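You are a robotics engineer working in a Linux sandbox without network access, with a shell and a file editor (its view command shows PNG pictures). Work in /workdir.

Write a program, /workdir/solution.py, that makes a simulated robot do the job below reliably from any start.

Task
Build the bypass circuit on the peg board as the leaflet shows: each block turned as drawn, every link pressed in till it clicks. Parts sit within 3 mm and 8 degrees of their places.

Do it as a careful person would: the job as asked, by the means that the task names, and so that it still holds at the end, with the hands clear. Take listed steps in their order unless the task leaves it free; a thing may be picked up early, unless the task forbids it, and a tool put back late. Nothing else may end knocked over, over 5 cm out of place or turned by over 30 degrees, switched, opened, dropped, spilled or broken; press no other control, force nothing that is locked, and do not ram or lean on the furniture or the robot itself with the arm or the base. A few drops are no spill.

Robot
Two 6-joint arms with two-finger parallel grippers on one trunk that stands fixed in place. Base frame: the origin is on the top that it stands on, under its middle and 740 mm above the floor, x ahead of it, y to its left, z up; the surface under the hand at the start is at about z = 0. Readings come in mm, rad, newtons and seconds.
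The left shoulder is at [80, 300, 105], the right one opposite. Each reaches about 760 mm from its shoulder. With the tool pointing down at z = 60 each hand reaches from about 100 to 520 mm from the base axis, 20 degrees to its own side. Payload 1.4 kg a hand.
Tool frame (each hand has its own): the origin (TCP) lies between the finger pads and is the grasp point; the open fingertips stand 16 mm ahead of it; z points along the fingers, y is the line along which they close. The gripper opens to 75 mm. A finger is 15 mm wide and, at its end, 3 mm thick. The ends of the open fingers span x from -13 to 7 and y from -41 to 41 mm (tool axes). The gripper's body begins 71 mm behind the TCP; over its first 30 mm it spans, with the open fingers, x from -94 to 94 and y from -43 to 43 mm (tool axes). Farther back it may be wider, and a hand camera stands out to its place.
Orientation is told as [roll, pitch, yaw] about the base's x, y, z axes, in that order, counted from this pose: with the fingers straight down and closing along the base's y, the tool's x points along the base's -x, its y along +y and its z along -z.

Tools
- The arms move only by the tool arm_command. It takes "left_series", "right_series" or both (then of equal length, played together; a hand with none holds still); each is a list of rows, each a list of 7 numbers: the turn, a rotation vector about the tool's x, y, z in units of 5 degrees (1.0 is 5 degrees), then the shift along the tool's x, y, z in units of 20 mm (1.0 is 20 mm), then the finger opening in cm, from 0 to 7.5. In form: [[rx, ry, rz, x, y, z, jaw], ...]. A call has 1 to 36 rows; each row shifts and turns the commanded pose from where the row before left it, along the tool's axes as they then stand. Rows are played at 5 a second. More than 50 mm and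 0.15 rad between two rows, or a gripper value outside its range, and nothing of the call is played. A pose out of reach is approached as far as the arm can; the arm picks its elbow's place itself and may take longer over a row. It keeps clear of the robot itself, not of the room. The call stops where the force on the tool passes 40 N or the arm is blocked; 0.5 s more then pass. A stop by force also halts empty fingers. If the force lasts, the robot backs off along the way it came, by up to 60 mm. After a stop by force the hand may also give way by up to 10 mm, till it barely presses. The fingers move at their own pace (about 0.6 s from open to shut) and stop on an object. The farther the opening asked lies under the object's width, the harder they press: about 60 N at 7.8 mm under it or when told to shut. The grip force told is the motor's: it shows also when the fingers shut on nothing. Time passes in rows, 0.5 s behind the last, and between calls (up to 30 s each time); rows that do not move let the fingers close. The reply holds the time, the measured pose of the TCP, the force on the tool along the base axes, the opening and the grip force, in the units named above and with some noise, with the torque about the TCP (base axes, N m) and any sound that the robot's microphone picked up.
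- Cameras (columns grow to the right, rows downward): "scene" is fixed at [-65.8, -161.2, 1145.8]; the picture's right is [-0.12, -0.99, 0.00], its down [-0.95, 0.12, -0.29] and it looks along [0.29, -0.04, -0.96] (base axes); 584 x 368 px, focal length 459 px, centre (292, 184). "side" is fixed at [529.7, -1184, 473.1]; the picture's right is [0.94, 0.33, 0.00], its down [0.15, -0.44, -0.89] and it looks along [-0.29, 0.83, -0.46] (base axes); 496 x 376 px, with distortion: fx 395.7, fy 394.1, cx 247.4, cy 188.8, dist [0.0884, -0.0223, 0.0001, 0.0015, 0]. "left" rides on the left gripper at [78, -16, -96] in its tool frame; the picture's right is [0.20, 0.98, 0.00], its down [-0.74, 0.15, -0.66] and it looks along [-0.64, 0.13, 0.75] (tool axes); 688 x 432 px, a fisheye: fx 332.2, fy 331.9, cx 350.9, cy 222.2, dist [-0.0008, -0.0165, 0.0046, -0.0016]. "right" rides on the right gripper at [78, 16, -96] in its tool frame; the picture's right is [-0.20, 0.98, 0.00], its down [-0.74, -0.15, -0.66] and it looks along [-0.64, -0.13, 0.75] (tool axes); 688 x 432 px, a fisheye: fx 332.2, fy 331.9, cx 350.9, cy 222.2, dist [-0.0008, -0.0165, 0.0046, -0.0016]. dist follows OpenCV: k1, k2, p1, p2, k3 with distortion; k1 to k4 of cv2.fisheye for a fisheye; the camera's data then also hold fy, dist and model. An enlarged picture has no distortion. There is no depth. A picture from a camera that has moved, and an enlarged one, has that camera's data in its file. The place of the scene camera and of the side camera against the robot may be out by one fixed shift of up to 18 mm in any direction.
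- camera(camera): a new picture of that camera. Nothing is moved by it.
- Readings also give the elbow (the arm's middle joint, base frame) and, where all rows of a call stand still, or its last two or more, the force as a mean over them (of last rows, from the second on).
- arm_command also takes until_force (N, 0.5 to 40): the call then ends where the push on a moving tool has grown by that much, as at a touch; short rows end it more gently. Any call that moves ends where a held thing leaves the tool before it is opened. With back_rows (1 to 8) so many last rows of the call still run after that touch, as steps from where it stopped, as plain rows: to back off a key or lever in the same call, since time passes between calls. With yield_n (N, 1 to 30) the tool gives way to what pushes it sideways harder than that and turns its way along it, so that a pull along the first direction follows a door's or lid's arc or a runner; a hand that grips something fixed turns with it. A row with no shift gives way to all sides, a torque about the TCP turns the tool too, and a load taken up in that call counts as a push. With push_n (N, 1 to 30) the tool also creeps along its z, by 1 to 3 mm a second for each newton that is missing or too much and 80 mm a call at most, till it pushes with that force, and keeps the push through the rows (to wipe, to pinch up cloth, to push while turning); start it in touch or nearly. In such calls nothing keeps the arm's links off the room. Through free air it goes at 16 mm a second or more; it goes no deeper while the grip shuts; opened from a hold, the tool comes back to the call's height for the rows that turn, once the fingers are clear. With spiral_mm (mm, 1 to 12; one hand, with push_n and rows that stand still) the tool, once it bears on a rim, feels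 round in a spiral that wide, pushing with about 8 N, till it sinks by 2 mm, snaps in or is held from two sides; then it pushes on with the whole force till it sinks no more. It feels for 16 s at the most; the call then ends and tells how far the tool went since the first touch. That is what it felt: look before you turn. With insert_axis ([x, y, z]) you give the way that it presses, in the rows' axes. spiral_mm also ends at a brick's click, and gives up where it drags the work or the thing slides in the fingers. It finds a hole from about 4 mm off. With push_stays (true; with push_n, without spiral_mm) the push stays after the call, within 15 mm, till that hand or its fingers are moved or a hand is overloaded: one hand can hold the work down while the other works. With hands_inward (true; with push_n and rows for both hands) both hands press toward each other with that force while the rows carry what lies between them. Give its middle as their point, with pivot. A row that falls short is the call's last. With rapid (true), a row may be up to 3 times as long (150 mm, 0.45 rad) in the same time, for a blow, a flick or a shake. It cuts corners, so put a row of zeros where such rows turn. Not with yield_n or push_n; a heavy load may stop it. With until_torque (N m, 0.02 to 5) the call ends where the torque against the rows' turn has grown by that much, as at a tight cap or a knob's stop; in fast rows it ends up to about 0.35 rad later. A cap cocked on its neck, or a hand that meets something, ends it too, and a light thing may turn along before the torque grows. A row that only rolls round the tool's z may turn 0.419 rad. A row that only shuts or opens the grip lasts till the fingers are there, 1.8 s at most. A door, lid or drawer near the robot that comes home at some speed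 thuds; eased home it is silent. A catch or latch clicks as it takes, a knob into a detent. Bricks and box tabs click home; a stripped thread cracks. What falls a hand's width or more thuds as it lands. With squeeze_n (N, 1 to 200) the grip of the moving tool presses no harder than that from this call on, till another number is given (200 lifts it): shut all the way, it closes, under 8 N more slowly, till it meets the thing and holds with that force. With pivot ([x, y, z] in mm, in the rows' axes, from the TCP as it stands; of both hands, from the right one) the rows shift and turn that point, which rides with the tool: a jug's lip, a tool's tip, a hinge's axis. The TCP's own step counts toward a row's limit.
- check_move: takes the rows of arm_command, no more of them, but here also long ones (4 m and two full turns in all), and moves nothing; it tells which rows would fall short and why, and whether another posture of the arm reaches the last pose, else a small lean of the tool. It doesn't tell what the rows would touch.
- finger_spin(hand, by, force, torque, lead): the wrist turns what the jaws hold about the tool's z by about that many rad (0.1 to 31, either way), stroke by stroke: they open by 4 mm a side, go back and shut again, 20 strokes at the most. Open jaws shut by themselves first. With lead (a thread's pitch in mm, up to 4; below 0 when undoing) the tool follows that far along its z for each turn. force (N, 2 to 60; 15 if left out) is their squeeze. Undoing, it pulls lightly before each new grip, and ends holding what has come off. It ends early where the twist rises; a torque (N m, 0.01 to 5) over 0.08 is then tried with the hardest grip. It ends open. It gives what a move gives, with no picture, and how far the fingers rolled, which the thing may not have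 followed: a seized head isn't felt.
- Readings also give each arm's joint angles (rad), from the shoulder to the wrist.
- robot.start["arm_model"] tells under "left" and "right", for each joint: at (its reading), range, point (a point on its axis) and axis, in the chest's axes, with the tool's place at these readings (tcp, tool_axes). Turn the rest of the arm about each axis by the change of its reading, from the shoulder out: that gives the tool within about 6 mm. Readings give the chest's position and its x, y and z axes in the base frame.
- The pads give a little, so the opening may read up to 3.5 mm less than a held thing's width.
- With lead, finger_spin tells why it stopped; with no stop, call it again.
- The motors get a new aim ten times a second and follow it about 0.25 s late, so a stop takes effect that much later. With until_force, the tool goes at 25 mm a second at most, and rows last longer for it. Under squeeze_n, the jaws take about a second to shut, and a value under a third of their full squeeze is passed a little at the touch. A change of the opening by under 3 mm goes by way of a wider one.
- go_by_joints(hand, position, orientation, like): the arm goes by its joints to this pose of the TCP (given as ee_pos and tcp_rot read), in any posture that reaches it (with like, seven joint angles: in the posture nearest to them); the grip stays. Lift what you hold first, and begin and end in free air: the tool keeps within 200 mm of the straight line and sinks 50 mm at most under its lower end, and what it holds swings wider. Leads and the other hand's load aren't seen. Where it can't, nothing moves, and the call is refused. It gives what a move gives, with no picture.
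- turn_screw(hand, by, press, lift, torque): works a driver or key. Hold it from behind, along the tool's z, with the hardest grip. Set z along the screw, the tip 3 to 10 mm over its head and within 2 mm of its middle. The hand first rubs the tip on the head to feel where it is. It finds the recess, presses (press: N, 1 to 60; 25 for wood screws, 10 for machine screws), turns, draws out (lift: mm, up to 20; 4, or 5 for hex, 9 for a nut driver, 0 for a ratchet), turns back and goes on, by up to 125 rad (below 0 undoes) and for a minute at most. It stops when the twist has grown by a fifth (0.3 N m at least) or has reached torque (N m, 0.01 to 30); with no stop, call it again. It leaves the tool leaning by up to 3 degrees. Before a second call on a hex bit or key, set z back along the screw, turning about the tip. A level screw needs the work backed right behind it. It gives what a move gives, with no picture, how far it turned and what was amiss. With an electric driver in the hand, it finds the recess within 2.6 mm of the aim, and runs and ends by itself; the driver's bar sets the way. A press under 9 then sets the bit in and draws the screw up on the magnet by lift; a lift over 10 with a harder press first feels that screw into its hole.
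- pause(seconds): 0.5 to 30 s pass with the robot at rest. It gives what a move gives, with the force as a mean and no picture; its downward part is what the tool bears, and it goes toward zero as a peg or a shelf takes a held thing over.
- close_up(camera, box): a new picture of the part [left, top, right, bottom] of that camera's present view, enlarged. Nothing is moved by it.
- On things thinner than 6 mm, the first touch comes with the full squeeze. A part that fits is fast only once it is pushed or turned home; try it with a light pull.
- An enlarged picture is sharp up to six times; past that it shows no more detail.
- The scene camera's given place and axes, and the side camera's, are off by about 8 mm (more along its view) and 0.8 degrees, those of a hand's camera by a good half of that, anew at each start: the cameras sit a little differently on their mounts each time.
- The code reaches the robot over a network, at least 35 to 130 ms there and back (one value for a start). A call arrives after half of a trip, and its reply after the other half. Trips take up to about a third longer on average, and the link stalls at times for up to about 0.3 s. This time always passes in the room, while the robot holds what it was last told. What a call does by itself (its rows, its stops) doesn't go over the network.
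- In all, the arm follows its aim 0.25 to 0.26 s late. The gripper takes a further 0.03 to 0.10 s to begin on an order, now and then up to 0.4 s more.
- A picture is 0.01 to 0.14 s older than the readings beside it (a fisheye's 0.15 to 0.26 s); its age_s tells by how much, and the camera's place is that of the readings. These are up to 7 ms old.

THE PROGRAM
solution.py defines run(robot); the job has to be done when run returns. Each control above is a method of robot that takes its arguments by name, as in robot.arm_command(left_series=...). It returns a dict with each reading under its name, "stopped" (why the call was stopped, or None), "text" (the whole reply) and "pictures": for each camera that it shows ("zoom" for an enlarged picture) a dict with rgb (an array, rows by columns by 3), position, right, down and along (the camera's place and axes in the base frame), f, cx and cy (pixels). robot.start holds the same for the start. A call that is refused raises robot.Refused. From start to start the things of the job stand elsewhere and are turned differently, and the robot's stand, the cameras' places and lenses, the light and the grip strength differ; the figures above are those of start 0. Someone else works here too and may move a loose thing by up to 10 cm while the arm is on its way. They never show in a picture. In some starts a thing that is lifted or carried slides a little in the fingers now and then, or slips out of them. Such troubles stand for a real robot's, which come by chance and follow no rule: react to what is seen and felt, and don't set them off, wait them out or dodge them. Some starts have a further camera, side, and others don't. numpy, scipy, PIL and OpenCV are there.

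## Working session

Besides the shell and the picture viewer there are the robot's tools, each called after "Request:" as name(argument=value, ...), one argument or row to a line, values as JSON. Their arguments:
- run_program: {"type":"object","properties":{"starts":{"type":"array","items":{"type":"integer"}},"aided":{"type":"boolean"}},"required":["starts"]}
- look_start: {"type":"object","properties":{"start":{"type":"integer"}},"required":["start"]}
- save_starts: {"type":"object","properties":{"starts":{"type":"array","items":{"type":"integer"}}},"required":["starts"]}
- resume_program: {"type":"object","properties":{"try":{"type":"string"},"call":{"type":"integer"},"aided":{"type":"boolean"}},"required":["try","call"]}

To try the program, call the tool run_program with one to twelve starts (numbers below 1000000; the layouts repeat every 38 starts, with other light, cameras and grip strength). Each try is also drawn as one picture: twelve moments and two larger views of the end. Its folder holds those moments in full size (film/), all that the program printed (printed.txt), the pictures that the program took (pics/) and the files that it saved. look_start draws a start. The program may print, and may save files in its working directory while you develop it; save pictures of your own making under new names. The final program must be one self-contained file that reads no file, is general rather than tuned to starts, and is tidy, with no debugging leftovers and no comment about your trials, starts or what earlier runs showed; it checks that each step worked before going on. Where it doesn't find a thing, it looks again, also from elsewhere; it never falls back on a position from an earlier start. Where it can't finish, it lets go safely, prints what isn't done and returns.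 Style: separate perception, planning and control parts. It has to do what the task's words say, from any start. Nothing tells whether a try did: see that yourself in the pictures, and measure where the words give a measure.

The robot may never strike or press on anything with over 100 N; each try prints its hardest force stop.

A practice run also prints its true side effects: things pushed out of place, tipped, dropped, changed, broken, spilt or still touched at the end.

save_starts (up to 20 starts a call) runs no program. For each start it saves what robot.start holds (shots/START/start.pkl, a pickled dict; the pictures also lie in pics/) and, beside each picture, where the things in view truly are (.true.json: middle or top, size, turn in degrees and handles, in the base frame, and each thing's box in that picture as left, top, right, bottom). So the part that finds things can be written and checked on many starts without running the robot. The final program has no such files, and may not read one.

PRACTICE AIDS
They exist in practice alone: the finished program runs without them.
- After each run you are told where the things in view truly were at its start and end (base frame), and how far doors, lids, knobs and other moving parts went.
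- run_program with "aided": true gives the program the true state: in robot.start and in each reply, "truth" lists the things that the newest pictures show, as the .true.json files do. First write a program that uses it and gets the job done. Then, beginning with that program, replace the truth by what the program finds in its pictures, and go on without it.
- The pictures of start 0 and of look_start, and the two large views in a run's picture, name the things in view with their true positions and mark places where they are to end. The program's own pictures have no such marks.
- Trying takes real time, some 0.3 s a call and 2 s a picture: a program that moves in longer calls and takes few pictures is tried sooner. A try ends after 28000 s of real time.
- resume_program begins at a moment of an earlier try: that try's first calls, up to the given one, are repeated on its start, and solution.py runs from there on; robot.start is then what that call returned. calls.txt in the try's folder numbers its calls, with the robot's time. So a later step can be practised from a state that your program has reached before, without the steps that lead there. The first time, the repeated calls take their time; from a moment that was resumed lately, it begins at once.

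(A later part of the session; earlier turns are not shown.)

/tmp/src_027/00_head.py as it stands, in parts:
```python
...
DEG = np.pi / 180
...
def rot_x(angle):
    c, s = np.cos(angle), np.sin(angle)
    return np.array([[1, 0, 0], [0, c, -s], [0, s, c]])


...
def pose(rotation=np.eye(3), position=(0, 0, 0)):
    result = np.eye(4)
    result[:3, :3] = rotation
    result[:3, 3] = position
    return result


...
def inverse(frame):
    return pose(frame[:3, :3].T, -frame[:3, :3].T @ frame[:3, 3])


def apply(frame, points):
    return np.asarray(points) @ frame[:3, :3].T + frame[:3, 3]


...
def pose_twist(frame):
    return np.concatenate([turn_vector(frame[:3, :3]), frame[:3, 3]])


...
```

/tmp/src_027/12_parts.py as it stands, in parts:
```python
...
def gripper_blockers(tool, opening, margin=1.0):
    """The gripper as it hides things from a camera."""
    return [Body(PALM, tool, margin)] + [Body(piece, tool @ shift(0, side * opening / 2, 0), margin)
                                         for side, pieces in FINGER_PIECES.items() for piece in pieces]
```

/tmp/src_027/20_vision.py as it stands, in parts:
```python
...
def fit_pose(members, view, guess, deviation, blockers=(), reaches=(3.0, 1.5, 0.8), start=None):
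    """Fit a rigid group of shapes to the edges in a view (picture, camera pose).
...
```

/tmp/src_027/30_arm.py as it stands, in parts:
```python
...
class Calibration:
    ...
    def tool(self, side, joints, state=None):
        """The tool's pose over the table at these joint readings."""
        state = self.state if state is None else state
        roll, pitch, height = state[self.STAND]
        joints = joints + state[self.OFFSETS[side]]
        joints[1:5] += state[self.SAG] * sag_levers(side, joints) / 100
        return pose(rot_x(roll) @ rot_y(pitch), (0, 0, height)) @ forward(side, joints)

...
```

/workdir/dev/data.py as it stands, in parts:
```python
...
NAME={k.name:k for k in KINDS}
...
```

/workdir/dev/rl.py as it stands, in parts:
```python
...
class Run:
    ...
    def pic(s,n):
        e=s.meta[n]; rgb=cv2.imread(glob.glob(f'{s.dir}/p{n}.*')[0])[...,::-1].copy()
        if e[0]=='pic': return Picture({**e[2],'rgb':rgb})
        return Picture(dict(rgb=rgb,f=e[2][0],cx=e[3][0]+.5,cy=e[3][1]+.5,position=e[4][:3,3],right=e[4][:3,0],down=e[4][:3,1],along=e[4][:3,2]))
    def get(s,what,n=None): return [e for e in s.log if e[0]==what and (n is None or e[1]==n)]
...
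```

```bash
cd /workdir/src; cat 68_handler.py 70_job.py; cat ../dev/trace.py
```

```text
# ======================================================================
# Control: picking, passing on and seating
# ======================================================================

WRIST_GIVE = 0.2          # mm for each newton, which the readings don't show
ENTERED = 4.5             # a part that is less high above its place is on its peg or in its holes


class Handler(Scout):
    """The moves of the hands on the parts."""

    def pick(self, arm, plan):
        """Take a part from the hover posture above it."""
        part, target = plan.part, plan.part.pose @ plan.grasp.entry
        arm.jaw = plan.grasp.span + 2 * plan.care.gap
        arm.approach(target, target[:3, 2], (24, 12, 5, 1.5, 0))
        arm.grip(part, plan.grasp)
        self.layout.loose.remove(part)
        arm.line(backed(target, HOVER), 8.0)

    def set_down(self, arm, place):
        part = arm.part
        self.see_load(arm, arm.picture())
        target = place @ arm.grasp.pose
        for height in (20, 10, 4, 0.5):
            if arm.advance(target, DOWNWARD, height):
                break
        part.pose, part.doubt, part.misses = place, 2.0, []
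        self.layout.loose.append(part)
        arm.release(8.0)
        arm.line(lifted(target, HOVER), 8.0)

    def let_go(self, arm):
        """Lower the held part onto whatever is under it, and leave it there."""
        start, corners = arm.tool, apply(arm.load[0].pose, arm.part.kind.bounds.corners)
        with contextlib.suppress(Trouble):
            arm.line(lifted(start, -corners[:, 2].min()), 4.0, force=TOUCH)
        arm.release(8.0)
        arm.line(start, 8.0)

    def hand_over(self, giver, delivery):
        """Pass the held part to the other hand, in which it is upright when that points down."""
        taker, part, taken = self.arms[-giver.side], giver.part, delivery.taken
        self.travel(giver, giver.posture.joints_for(delivery.target @ giver.grasp.pose, -0.1))
        self.see_load(giver, giver.picture())
        place = giver.load[0].pose
        taker.jaw = taken.width + 2 * MEETING_GAP
        self.travel(taker, taker.posture.joints_for(backed(place @ taken.pose, MEETING_RUN), -0.1), 32.0)
        fingers = [body for arm in (giver, taker) for body in gripper_blockers(arm.tool, arm.opening, 0.5)]
        part.pose = fit_offered(*taker.two_views(giver.load[0], taker.picture()), fingers, part.kind, place)
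        target = part.pose @ taken.pose
        taker.approach(target, target[:3, 2], (25, 12, 5, 1.5, 0))
        taker.grip(part, taken)
        part.pose = shift(*place[:2, 3], 0)
        giver.release(MEETING_GAP)
        giver.line(backed(giver.tool, MEETING_RUN), 8.0)

    def sight(self, arm, in_board, amendment):
        """Come down over the slot; gives the tool's pose that seats the held part."""
        target = planned = self.layout.board @ in_board @ arm.grasp.pose @ amendment
        for _ in range(3):
            arm.approach(target, DOWNWARD, (26, 19))
            picture = arm.picture()
            self.see_load(arm, picture)
            board = self.see_board(arm, picture)
            former = target
            target = (self.layout.board if board is None else board) @ in_board @ arm.grasp.pose @ amendment
            if pose_gap(planned, target)[1] > 10 * DEG:
                raise Trouble(f"the {arm.part.kind.name} swung in the {arm.name} hand")
            distance, angle = pose_gap(former, target)
            if distance < 4 and angle < 4 * DEG:
                break
            arm.line(lifted(target, 32), 6.0)
        return target

    @staticmethod
    def line_up(arm, target):
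        """Creep down till the held part is just above its peg or its holes, and again if it isn't true to them."""
        for run_up in ((), (23.0, 19.0), (23.0, 19.0)):
            if run_up:
                arm.line(lifted(target, 29), 6.0)
            for aim in (*run_up, 16.0, 13.5, 11.8, 10.5, 9.5):
                touched = arm.advance(target, DOWNWARD, aim)
                height, miss = arm.load_error(target)
                if touched or height < (12.5 if miss < 0.7 else 9.5):
                    break
            if miss < (1.2 if arm.part.kind.is_link else 1.7):
                return

    def press(self, arm, target):
        """Press the held part down step by step, but not once it slides aside or stands firm.

        Gives None when it is home, which a link tells by a click, or else the height at which it got stuck.
        """
        clicks, is_link = self.rig.clicks, arm.part.kind.is_link
        arm.line(lifted(target, 3.0), 1.4, force=TOUCH)
        for steps in itertools.count():
            reading, miss = arm.load_error(target)
            height = reading + WRIST_GIVE * max(0.0, arm.push)
            if self.rig.clicks > clicks or (not is_link and reading < 1.0):
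                return None
            has_entered = height < ENTERED
            most_miss, most_push, most_steps = (3.0, 26.0, 7) if has_entered else (1.8 if is_link else 3.0, 14.5, 4)
            if miss > most_miss or arm.push > most_push or steps >= most_steps:
                return None if has_entered and not is_link else height
            arm.line(lifted(arm.tool, -3.0) if has_entered else lifted(target, reading - 3.0), 1.6, force=28.0)

    def seat(self, arm, slot, in_board):
        """Put the held part into its slot; tells whether it went in."""
        amendment = np.eye(4)
        for _ in range(4):
            target = self.sight(arm, in_board, amendment)
            self.line_up(arm, target)
            height = self.press(arm, target)
            if height is None:
                self.layout.filled.append(slot)
                arm.release(6.5)
            elif slot.kind.is_link:
                amendment = amendment @ depth_amendment(arm.tool, arm.camera, height - PIN_LENGTH)
            arm.line(lifted(target, HOVER), 7.0)
            if height is None or height < ENTERED:
                return height is None
        return False

    def steady(self):
        """After a trouble, see what the hands hold and back them off; gives the parts that fell, where they were."""
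        fallen = []
        for arm in sorted(self.arms.values(), key=lambda arm: arm.part is not None):
            arm.set_jaw(arm.jaw)
            if arm.part and arm.opening < 2:
                fallen.append(replace(arm.part, pose=arm.load[0].pose))
                arm.part = None
            if arm.part:
                arm.grasp = replace(arm.grasp, width=arm.opening)
            elif arm.jaw == 0:
                arm.release(6.0)
            if arm.posture.clearance(self.room(arm), arm.joints, 5.0) < 5:
                with contextlib.suppress(Trouble):
                    arm.line(backed(arm.tool, 28), 7.0)
        return fallen


# ======================================================================
# Control: the job
# ======================================================================

MOST_ATTEMPTS = 10        # on one part
MOST_SETBACKS = 25        # between two seated parts


class Job(Handler):
    """Fetches the parts one by one and seats them, step by step as the leaflet has it."""

    def __init__(self, rig):
        super().__init__(rig)
        self.chores = collections.deque()   # looks to take as soon as the hands are free

    def open_slots(self):
        """The open slots of the first step that has any."""
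        slots = [slot for slot in SLOTS if slot not in self.layout.filled]
        return [slot for slot in slots if slot.step == slots[0].step]

    def planner(self, part, slots, care):
        return Planner(self.layout, part, slots, {side: arm.joints for side, arm in self.arms.items()}, care)

    def choose(self, parts, sides=(1, -1)):
        """The best plan for one of the parts and one of the hands, or None."""
        def cost(plan):
            return plan.cost + plan.part.attempts + max(0.0, 130 - plan.part.score) / 10

        for care, direct_only in itertools.product(CARES, (True, False)):
            planners = (self.planner(part, self.open_slots(), care) for part in parts)
            plans = filter(None, (planner.plan(sides, direct_only) for planner in planners))
            if plan := min(plans if direct_only else itertools.islice(plans, 2), key=cost, default=None):
                return plan
        return None

    def candidates(self):
        """The loose parts that lie in the way of the open slots, or else those that belong into them."""
        slots, parts = self.open_slots(), [part for part in self.layout.loose if part.attempts < MOST_ATTEMPTS]
        room = Room([Body(slot.kind.berth, self.layout.board @ slot.pose) for slot in slots])
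        in_the_way = [part for part in parts if room.clearance([part.body], 0.0) < 0]
        return sorted(in_the_way or [part for part in parts if any(slot.kind is part.kind for slot in slots)],
                      key=lambda part: (part.attempts, -part.score))

    def lose(self, part):
        """Forget a part that isn't where it should be, and look for it round there."""
        self.layout.forget(part)
        self.chores.append(functools.partial(self.inspect, part.centre, part.kind))

    def look_closely(self, plan, keeps_hand):
        """Go to the hover posture of a plan and see the part from there; gives a fresh plan for it."""
        arm, part = self.arms[plan.side], plan.part
        self.park(self.arms[-arm.side])
        arm.jaw = looking_width(plan.grasp)
        self.travel(arm, plan.hover)
        if part not in self.see_parts(arm, arm.picture(), part.centre, 100):
            self.lose(part)
            raise Trouble(f"the {part.kind.name} isn't where it was")
        fresh = (keeps_hand and self.choose([part], [arm.side])) or self.choose([part])
        if fresh is None:
            raise Trouble(f"no grasp was found on the {part.kind.name}")
        return fresh

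    def fetch(self, parts):
        """Pick up one of the parts, after a close look at it."""
        if (plan := self.choose(parts)) is None:
            parts[0].attempts += 4
            parts[0].misses.clear()
            self.chores.append(functools.partial(self.inspect, parts[0].centre, parts[0].kind))
            raise Trouble(f"there is no way to take the {parts[0].kind.name}")
        plan.part.attempts += 1
        try:
            for looks_left in (2, 1, 0):
                arm, plan = self.arms[plan.side], self.look_closely(plan, looks_left < 2)
                distance, angle = pose_gap(arm.tool, forward(plan.side, plan.hover))
                is_in_place = distance < 15 and angle < 10 * DEG
                if plan.side == arm.side and (is_in_place or not looks_left):
                    if not is_in_place:
                        self.travel(arm, plan.hover)
                    return self.pick(arm, plan)
            raise Trouble(f"neither hand is sure of the {plan.part.kind.name}")
        except Trouble:
            plan.part.misses.append(plan.part.pose @ plan.grasp.entry)
            raise

    def deliver(self, arm):
        """Bring the held part into a slot, onto the table or into the other hand; after two failures, put it down."""
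        part, other = arm.part, self.arms[-arm.side]
        arm.deliveries += 1
        if arm.deliveries > 4:
            self.lose(replace(part, pose=arm.load[0].pose))
            self.let_go(arm)
            return
        self.park(other)
        self.see_load(arm, arm.picture())
        hopeful = arm.deliveries <= 2
        planners = (self.planner(part, self.open_slots() * hopeful, care) for care in CARES[:2])
        delivery = next(filter(None, (planner.delivery(arm.side, arm.grasp, hopeful) for planner in planners)), None)
        if delivery is None:
            raise Trouble(f"there is no place for the {part.kind.name} as it is held")
        if delivery.taken:
            self.hand_over(arm, delivery)
            other.deliveries = 0 if part.kind.is_link else 2   # a block's print has to be seen on the table first
            return
        self.travel(arm, arm.posture.joints_for(lifted(delivery.target @ arm.grasp.pose, HOVER), -0.1))
        if delivery.slot is None:
            self.set_down(arm, delivery.target)
        elif self.seat(arm, delivery.slot, inverse(self.layout.board) @ delivery.target):
            arm.set_jaw(75)
            self.check([delivery.slot], [(arm, arm.picture())])
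        else:
            arm.deliveries = 2
            self.chores.extend([self.check_all, functools.partial(self.inspect, delivery.target[:3, 3])])
            raise Trouble(f"the {delivery.slot} didn't go in")

    def check(self, slots, pictures=()):
        """Make sure that these slots hold their parts; one that doesn't is open again."""
        for slot in self.misfits(slots, pictures) if slots else ():
            print(f"The {slot} doesn't sit right.")
            self.layout.filled.remove(slot)
            self.lose(Part(slot.kind, self.layout.board @ slot.pose, score=200.0))

    def check_all(self):
        self.check(self.layout.uncovered())

    def next_action(self, search):
        """What to do next, or None if there is nothing left to do or to try."""
        for arm in self.arms.values():
            if arm.part:
                return functools.partial(self.deliver, arm)
        if self.chores:
            return self.chores.popleft()
        if not self.open_slots():
            return None
        if parts := self.candidates():
            return functools.partial(self.fetch, parts)
        for part in self.layout.loose:
            part.attempts = max(0, part.attempts - 1)
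        return next(search, None)

    def build(self):
        most_filled, setbacks, search = -1, 0, None
        while setbacks < MOST_SETBACKS:
            if len(self.layout.filled) > most_filled:
                most_filled, setbacks = len(self.layout.filled), 0
                search = self.search({slot.kind for slot in self.open_slots()})
                if most_filled in (sum(not slot.kind.is_link for slot in SLOTS), len(SLOTS)):
                    self.chores.append(self.check_all)
            if (action := self.next_action(search)) is None:
                return
            try:
                action()
                setbacks += 0.1
            except Trouble as trouble:
                print(f"Trouble: {trouble}.")
                setbacks += 1
                for part in self.steady():
                    self.lose(part)

    def finish(self):
        """Leave the hands empty and clear, and tell how far the job got."""
        for arm in self.arms.values():
            with contextlib.suppress(Trouble):
                if arm.part:
                    self.let_go(arm)
                self.park(arm)
        undone = [str(slot) for slot in SLOTS if slot not in self.layout.filled]
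        print("Not done: " + "; ".join(undone) + "." if undone else "The circuit is built.")


def run(robot):
    job = Job(Rig(robot))
    try:
        job.set_up()
        job.build()
    except Trouble as trouble:
        print(f"Giving up: {trouble}.")
    finally:
        job.finish()
cv2.setNumThreads(1)
import pickle, time, traceback, sys
np.set_printoptions(precision=1,suppress=True,linewidth=200)
OUT=open('out.txt','w'); LOG=[]; T0=time.time(); ST={'calls':0,'pics':0,'clock':0,'depth':0}
def P(*a): print('%4d %4.0f'%(ST['calls'],ST['clock']),' '*ST['depth'],*a,file=OUT,flush=True)
def tw(T): return pose_twist(T)*[57.3,57.3,57.3,1,1,1]
def att(T): return 'up' if T[2,2]>.8 else 'down' if T[2,2]<-.8 else 'lie'
def ps(p): return f'{p.kind.name[:3]}({p.centre[0]:.0f},{p.centre[1]:.0f},{p.centre[2]:.0f} {att(p.pose)} {yaw_of(p.pose)/DEG:.0f} s{p.score:.0f})'
def hook(owner,name,before=None,after=None):
    f=owner[name] if isinstance(owner,dict) else getattr(owner,name)
    def g(*a,**k):
        if before: before(*a,**k)
        r=f(*a,**k)
        if after: after(r,*a,**k)
        return r
    owner.__setitem__(name,g) if isinstance(owner,dict) else setattr(owner,name,g)
class TimeUp(BaseException): pass
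LIMIT=2700
def _call(r,rig,name,**k):
    if time.time()-T0>LIMIT and not ST.get('up'): ST['up']=1; Job.finish=lambda j:print('TIME UP',len(j.layout.filled)); raise TimeUp()
    if name=='arm_command': LOG.append(('cmd',ST['calls']+1,k,{a:b for a,b in r.items() if a not in('text','pictures')}))
    ST['calls']+=1; ST['clock']=r.get('clock',ST['clock'])
    if name in('camera','close_up'): ST['pics']+=1; ST['last']=r['pictures']
    if r.get('truth') and name=='camera': LOG.append(('truth',ST['calls'],r['truth']))
    if any('out of reach' in x for x in r): P('  ! short',[v for x,v in r.items() if 'out of reach' in x][0][:120])
    if (r.get('heard') or r.get('stopped')) and not ST.get('pushing'): P('  !',(r.get('stopped') or '').replace('the force on the tool changed by as much as was asked','touch').split('; the commanded')[0][:150],r.get('heard',''),k.get('until_force'),[r[s+'_ft_force'] for s in SIDES if s+'_series' in k])
hook(Rig,'call',after=_call)
def _pic(r,arm):
    ST['pic']=r; r.n=ST['calls']; cv2.imwrite(f'p{r.n}.png',r.rgb[...,::-1]); d={k:v for k,v in ST['last'][arm.name].items() if k!='rgb'}
    LOG.append(('pic',r.n,d,arm.side,arm.camera,arm.tool,arm.opening,arm.joints,arm.rig.arms[-arm.side].joints))
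hook(Arm,'picture',after=_pic)
def _scene(r,rig): r.n=ST['calls']; cv2.imwrite(f'p{r.n}.png',r.rgb[...,::-1]); LOG.append(('scene',r.n,r.focal,r.centre,r.told))
hook(Rig,'scene_picture',after=_scene)
def snap(L): return dict(state=L.calibration.state.copy(),cov=L.calibration.covariance.copy(),rack=L.rack,leaflet=L.leaflet,clutter=[b.solid.corners for b in L.clutter],loose=[(q.kind.name,q.pose,q.doubt,q.score) for q in L.loose],filled=[SLOTS.index(s) for s in L.filled],cell_doubts=L.cell_doubts.copy())
def _fb(f,L,view,robot,doubt): P(' board p%d'%view[0].n,'%.2f'%f.support,f.count,tw(inverse(L.board)@f.pose),'doubt',doubt*[57,57,57,1,1,1]); LOG.append(('board',view[0].n,view[1],f.pose,snap(L)))
hook(Layout,'fit_board',after=_fb)
def _sp0(L,view,robot,low,high,doubt): LOG.append(('before',view[0].n,view[1],low,high,snap(L),doubt)); ST['t']=time.time()
def _sp(r,L,view,robot,low,high,doubt): P(' parts p%d %.0fs'%(view[0].n,time.time()-ST['t']),*map(ps,r)); LOG.append(('parts',view[0].n,view[1],[(q.kind.name,q.pose) for q in r]))
hook(Layout,'see_parts',_sp0,_sp)
def _zoom(r,arm,body,picture):
    r=r[1][0]; r.n=ST['calls']; cv2.imwrite(f'p{r.n}.jpg',r.rgb[...,::-1],[1,96]); d={k:v for k,v in ST['last']['zoom'].items() if k!='rgb'}
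    LOG.append(('pic',r.n,d,arm.side,arm.camera,arm.tool,arm.opening,arm.joints,arm.rig.arms[-arm.side].joints))
hook(Arm,'two_views',after=_zoom)
hook(globals(),'fit_offered',after=lambda r,wide,close,f,k,place:(P(' offered p%d'%wide[0].n,wide[1][:3,:3].T@(apply(r,k.centre)-apply(place,k.centre))),LOG.append(('offered',wide[0].n,wide[1],k.name,r,place))))
def _fl(r,view,close,tool,opening,kind,held,m): P(' load p%d'%view[0].n,opening,'m' if m else 'new','NONE' if r is None else tw(r@inverse(held))); LOG.append(('load',view[0].n,view[1],kind.name,tool@(held if r is None else r),tool@held,m))
hook(globals(),'fit_load',after=_fl)
hook(globals(),'fit_fingers',after=lambda f,view,tool,o:P(' fingers %.2f'%f.support,tw(inverse(tool)@f.pose)))
hook(globals(),'locate',after=lambda f,*a:P(' locate %.2f'%f.support,tw(f.pose)))
hook(globals(),'find_path',after=lambda r,po,room,a,b,w:r is None and (P(' NOPATH',w,a,b),LOG.append(('nopath',0,po.side,a,b,po.opening))))
hook(Layout,'sits',after=lambda r,L,view,robot,board,slot:(r or P(' sits',r,slot),LOG.append(('sits',view[0].n,view[1],slot.kind.name,board@slot.pose,r))))
def _ch(p,job,parts): P('plan %.0fs'%(time.time()-ST['t']),len(parts),p and ('LR'[p.side<0],ps(p.part),'axis',p.grasp.axis,'g%.1f c%.1f care%d'%(p.grasp.cost,p.cost,CARES.index(p.care))))
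hook(Job,'choose',lambda *a:ST.update(t=time.time()),lambda p,job,parts,*a:_ch(p,job,parts))
hook(globals(),'held_attitude',after=lambda r,c,t,o,k,held:r is held or P(' ROLLED',tw(inverse(held)@r)))
hook(Arm,'grip',before=lambda arm,part,grasp:P(' grip off',tw(inverse(part.pose@grasp.entry)@arm.tool)))
def _tr(job,arm):
    T=job.rig.reply.get('truth'); c=apply(arm.load[0].pose,[0,0,9]) if arm.part else None
    o=[t for t in T or () if t['name']=='outlet block']
    if not o or c is None or arm.part.kind is not WHITE_LINK: return ''
    s=np.array(o[0]['centre'][:2])+[0,30]+[ST['slot'].x,ST['slot'].y]
    t=min([t for t in T if t['name']=='short link'],key=lambda t:np.linalg.norm(t['centre'][:2]-s),default=None)
    return t and np.r_[t['centre'][:2]-s,t['centre'][2]-32,t['yaw']%180-90,t['tilt']]
def _p0(job,arm,T,*a): ST.update(pushing=1,steps=[]); P(' push from',arm.tool[:3,3]-T[:3,3],tw(inverse(T)@arm.tool)[:3],_tr(job,arm))
def _p1(r,job,arm,T,*a): ST.update(pushing=0); P(' pushed',r is None or 'False h%.1f'%r,arm.tool[:3,3]-T[:3,3],' '.join(ST['steps']),_tr(job,arm))
hook(Job,'press',_p0,_p1)
hook(Arm,'load_error',after=lambda r,arm,T:ST.get('pushing') and ST['steps'].append('%.1f/%.1f/%.0fN'%(*r,arm.rig.reply[arm.name+'_ft_force'][2])))
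hook(Job,'seat',lambda job,arm,slot,*a:ST.update(slot=slot))
hook(Job,'seat',lambda job,arm,slot,*a:P('SEAT',slot,'real %.0f'%(time.time()-T0)))
hook(Job,'set_down',lambda job,arm,T:P('SETDOWN',T[:3,3],att(T)))
hook(Job,'hand_over',lambda job,arm,d:P('HANDOVER',d.target[:3,3]))
hook(Job,'lose',lambda job,p:P('LOSE',ps(p)))
hook(Job,'inspect',lambda job,p,k=None:P('INSPECT',p))
hook(Job,'survey',lambda job:P('SURVEY'))
hook(Job,'check_all',lambda job:P('CHECKALL'))
hook(Job,'let_go',lambda job,arm:P('LETGO'))
hook(Layout,'forget',lambda L,p:P(' forget',ps(p)))
hook(Job,'look_further',lambda job,c,a:P('FURTHER',len(c)))
hook(Job,'steady',lambda job:P('RECOVER',sys.exc_info()[1],[(a.opening,a.tool[:3,3]) for a in job.arms.values()]))
hook(Job,'set_up',after=lambda r,job:P('SETUP',job.calibration.state[:3],[job.calibration.offsets(s)/DEG for s in (1,-1)],'real %.0f'%(time.time()-T0)))
_run=run
def run(robot):
    try: _run(robot)
    except TimeUp: P('TIME UP')
    except BaseException: P(traceback.format_exc()); raise
    finally: P('END real %.0f'%(time.time()-T0)); pickle.dump(LOG,open('log.pkl','wb'))
```

```bash
cd /workdir/dev; cat rl.py ed.py show.py t2.py env.py; ls ../runs | tail -30
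```

```text
from data import *
class Run:
    def __init__(s,name):
        s.dir=f'/workdir/runs/{name}'; s.log=pickle.load(open(s.dir+'/log.pkl','rb')); s.meta={e[1]:e for e in s.log if e[0] in('pic','scene')}
    def pic(s,n):
        e=s.meta[n]; rgb=cv2.imread(glob.glob(f'{s.dir}/p{n}.*')[0])[...,::-1].copy()
        if e[0]=='pic': return Picture({**e[2],'rgb':rgb})
        return Picture(dict(rgb=rgb,f=e[2][0],cx=e[3][0]+.5,cy=e[3][1]+.5,position=e[4][:3,3],right=e[4][:3,0],down=e[4][:3,1],along=e[4][:3,2]))
    def get(s,what,n=None): return [e for e in s.log if e[0]==what and (n is None or e[1]==n)]
    def robot(s,n):
        e=s.meta[n]
        if e[0]=='scene': return [b for k in (1,-1) for b in arm_bodies(k,parked(k)+[0,0,0,.05,0,0],75)]
        _,_,_,side,cam,tool,op,q,q2=e; return gripper_blockers(tool,op)+arm_bodies(side,q,op)[:2]+arm_bodies(-side,q2,75)
def restore(d):
    C=Calibration(); C.state=d['state'].copy() if len(d['state'])==34 else np.r_[d['state'][:3],np.zeros(7),d['state'][3:]]
    if d['cov'].shape==C.covariance.shape: C.covariance=d['cov'].copy()
    L=Layout(C); L.rack=d['rack']; L.leaflet=d['leaflet']; L.clutter=[Body(Solid(c,spacing=20.),np.eye(4),5.) for c in d['clutter']]
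    L.loose=[Part(NAME[k],p,db,sc) for k,p,db,sc in d['loose']]; L.filled=[SLOTS[i] for i in d['filled']]; L.cell_doubts=d['cell_doubts'].copy() if 'cell_doubts' in d else np.where(d['seen'],3.,np.inf); return L
def ps(p): return f'{p.kind.name[:3]}({p.centre[0]:.0f},{p.centre[1]:.0f},{p.centre[2]:.0f} {att(p.pose)} {yaw_of(p.pose)/DEG:.0f} s{p.score:.0f})'
def crop(p,cam,kind,T,half=60,k=2,dots=True,bl=()):
    im=overlay(p,cam,[(kind.shape,np.eye(4))],T,bl,k=k) if dots else cv2.resize(p.rgb[...,::-1].copy(),None,fx=k,fy=k,interpolation=cv2.INTER_CUBIC)
    u=np.clip(p.project(apply(inverse(cam)@T,kind.centre)),half,[p.width-half,p.height-half]).astype(int); return im[(u[1]-half)*k:(u[1]+half)*k,(u[0]-half)*k:(u[0]+half)*k].copy()
def label(im,t): cv2.putText(im,t,(2,13),0,.45,(0,255,255),1,cv2.LINE_AA); return im
def sheet(ims,cols,f='/tmp/o.png'):
    ims=list(ims); ims+=[np.zeros_like(ims[0])]*(-len(ims)%cols); cv2.imwrite(f,np.vstack([np.hstack(ims[i:i+cols]) for i in range(0,len(ims),cols)]))
def sub(f,a,b):
    import glob
    f=glob.glob('/workdir/src/'+f+'*.py')[0] if '/' not in f else f
    s=open(f).read(); assert s.count(a)==1,(f,a,s.count(a)); open(f,'w').write(s.replace(a,b))
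import os,sys
from rl import *
r=Run(sys.argv[1]); ims=[]; S=int(os.environ.get('S',340))
for a in sys.argv[2:]:
    n,_,at=a.partition('@'); n=int(n); p=r.pic(n); im=p.rgb[...,::-1]
    if at:
        v=[float(x) for x in at.split(',')]; e=r.meta[n]
        cam=e[4] if e[0]=='pic' else [x for x in r.get('before',n)][0][2]
        u=p.project(apply(inverse(cam),np.array(v[:3]))); d=np.linalg.norm(cam[:3,3]-v[:3]); h=int((v[3] if len(v)>3 else 60)*p.focal[0]/d)
        im=cv2.getRectSubPix(np.ascontiguousarray(im),(2*h,2*h),tuple(map(float,u)))
    im=cv2.resize(im,(S,int(S*im.shape[0]/im.shape[1])),interpolation=cv2.INTER_CUBIC); o=np.zeros((S,S,3),np.uint8); o[:im.shape[0]]=im[:S]; ims.append(label(o,str(n)))
sheet(ims,int(os.environ.get('C',4)))
import os,re,time
from rl import *
np.set_printoptions(precision=1,suppress=True,linewidth=200)
def tw(T): return pose_twist(T)*[57.3,57.3,57.3,1,1,1]
def offered(wide,close,fing,k,place):
    twists = twist_grid(0, 0, 0, (8, 2), (8, 2), (6, 3)); dev=spread(2,2,4,4)
    fits=[fit_pose([(shape, np.eye(4))], close, place, dev, fing, (3, 1.5, 0.8, 0.5), start)
               for start in search_poses([(k.shape, np.eye(4))], wide, place, twists, 3, fing) for shape in k.close_shapes]
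    f=max(fits,key=lambda f:f.score); eye=close[1][:3,3]; out=[f]
    for end in(-1,1):
        sight=unit(apply(f.pose,k.centre+[end*k.size[0]/2,0,0])-eye)
        for d in(-8,-4,4,8,12):
            out+=[fit_pose([(s,np.eye(4))],close,place,dev,fing,(.8,.6,.5,.5),shift(*d*sight)@f.pose) for s in k.close_shapes]
    return f,max(out,key=lambda f:f.score)
for d in sorted(glob.glob('/workdir/runs/02[3-7]*')):
    if not os.path.exists(d+'/log.pkl'): continue
    r=Run(d[14:]); LD=r.get('load')
    for e in r.get('offered'):
        _,n,cam,kn,fit,place=e; k=NAME[kn]
        m=r.meta[n]; tool=m[5]; g=[x for x in LD if x[1]<n][-1]; gm=r.meta[g[1]]; nx=[x for x in LD if x[1]>n][0]
        if gm[6]<20 and n%3: continue
        fing=gripper_blockers(tool,m[6],.5)+gripper_blockers(gm[5],gm[6],.5); close=(r.pic(n+1),cam)
        f,f2=offered((r.pic(n),cam),close,fing,k,place)
        c=lambda T: tool[:3,:3].T@(apply(T,k.centre)-apply(fit,k.centre))
        print(d[14:],n,kn[:3],'%.0f'%gm[6],c(f.pose),'%.0f'%f.score,c(f2.pose),'%.0f'%f2.score,'next %.0f'%r.meta[nx[1]][6],tw(inverse(r.meta[nx[1]][5])@nx[4]@inverse(nx[5])@r.meta[nx[1]][5])[3:] if not nx[6] else 'MISS')
import sys,pickle,glob,json,time; sys.path.insert(0,'/workdir/dev')
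import build; build.load(globals())
from mont import mont
np.set_printoptions(precision=2,suppress=True,linewidth=170)
def overlay(pic,cam,members,group,blockers=(),img=None,col=(0,0,255),k=1):
    if img is None: img=cv2.resize(np.ascontiguousarray(pic.rgb[...,::-1]),None,fx=k,fy=k,interpolation=cv2.INTER_CUBIC)
    p,t,s=visible_outline(members,blockers,group,cam); uv=pic.project(apply(inverse(cam)@group,p))
    for u in uv[pic.contains(uv)]: cv2.circle(img,tuple(int(x) for x in ((u+.5)*k-.5)*16),12,col,-1,cv2.LINE_AA,4)
    return img
def att(T): return 'up' if T[2,2]>.8 else 'down' if T[2,2]<-.8 else 'lie'
020_start17
021_start11
021_start17
021_start3
021_start9
022_start0
022_start10
022_start14
022_start8
023_start12
023_start13
023_start15
023_start19
024_start12
025_start1
025_start12
025_start4
025_start5
026_start16
026_start18
026_start6
026_start7
027_start40
027_start41
027_start43
027_start46
027_start47
027_start49
027_start53
027_start55
```

```bash
cd /workdir/dev; export OMP_NUM_THREADS=1; cat > t3.py <<'EOF'
import os,re,time
from rl import *
np.set_printoptions(precision=1,suppress=True,linewidth=200)
def tw(T): return pose_twist(T)*[57.3,57.3,57.3,1,1,1]
res={}
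for d in sorted(glob.glob('/workdir/runs/02[5-7]*')):
    if not os.path.exists(d+'/log.pkl'): continue
    r=Run(d[14:])
    for e in r.get('load'):
        _,n,cam,kn,fit,prior,m=e; k=NAME[kn]; mm=r.meta[n]; tool,op=mm[5],mm[6]
        if m or not k.is_link or op<20 or n+1 not in r.meta: continue
        close=(r.pic(n+1),cam); held=inverse(tool)@prior
        out=[]
        for margin in (0.7,2.0,3.0):
            fing=gripper_blockers(tool,op,margin)
            f=max((fit_pose([(s,held)],close,tool,np.array([0.8*DEG,4*DEG,0.8*DEG,4,.5,4]),fing,(3.0,1.5,.8,.6,.4,.3,.3),tool@pose(rot_x(ro*DEG))) for s in k.close_shapes for ro in (0,-1.5,1.5)),key=lambda f:f.score)
            t=tw(inverse(tool)@f.pose@held@inverse(held)); c=apply(inverse(tool)@f.pose@held,k.centre)-apply(held,k.centre)
            res.setdefault(margin,[]).append(np.r_[t[:3],c,f.support*10,op-k.size[0]])
for m,v in res.items():
    v=np.array(v); print(m,len(v),'median',np.median(v,0),'mad',1.48*np.median(np.abs(v-np.median(v,0)),0))
EOF
time python3 t3.py
```

```text
0.7 48 median [-0.1  3.9  0.  -1.6  0.1  2.7  9.4 -1.1] mad [0.2 1.6 0.3 1.5 0.2 1.  0.3 0.1]
2.0 48 median [-0.   3.9  0.1 -1.4  0.1  2.7  9.6 -1.1] mad [0.2 1.7 0.2 1.1 0.2 1.1 0.2 0.1]
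3.0 48 median [-0.   3.9  0.1 -1.4  0.   2.7  9.6 -1.1] mad [0.2 1.6 0.2 1.1 0.1 1.2 0.3 0.1]
real	0m16.237s
user	0m16.006s
sys	0m0.147s
```

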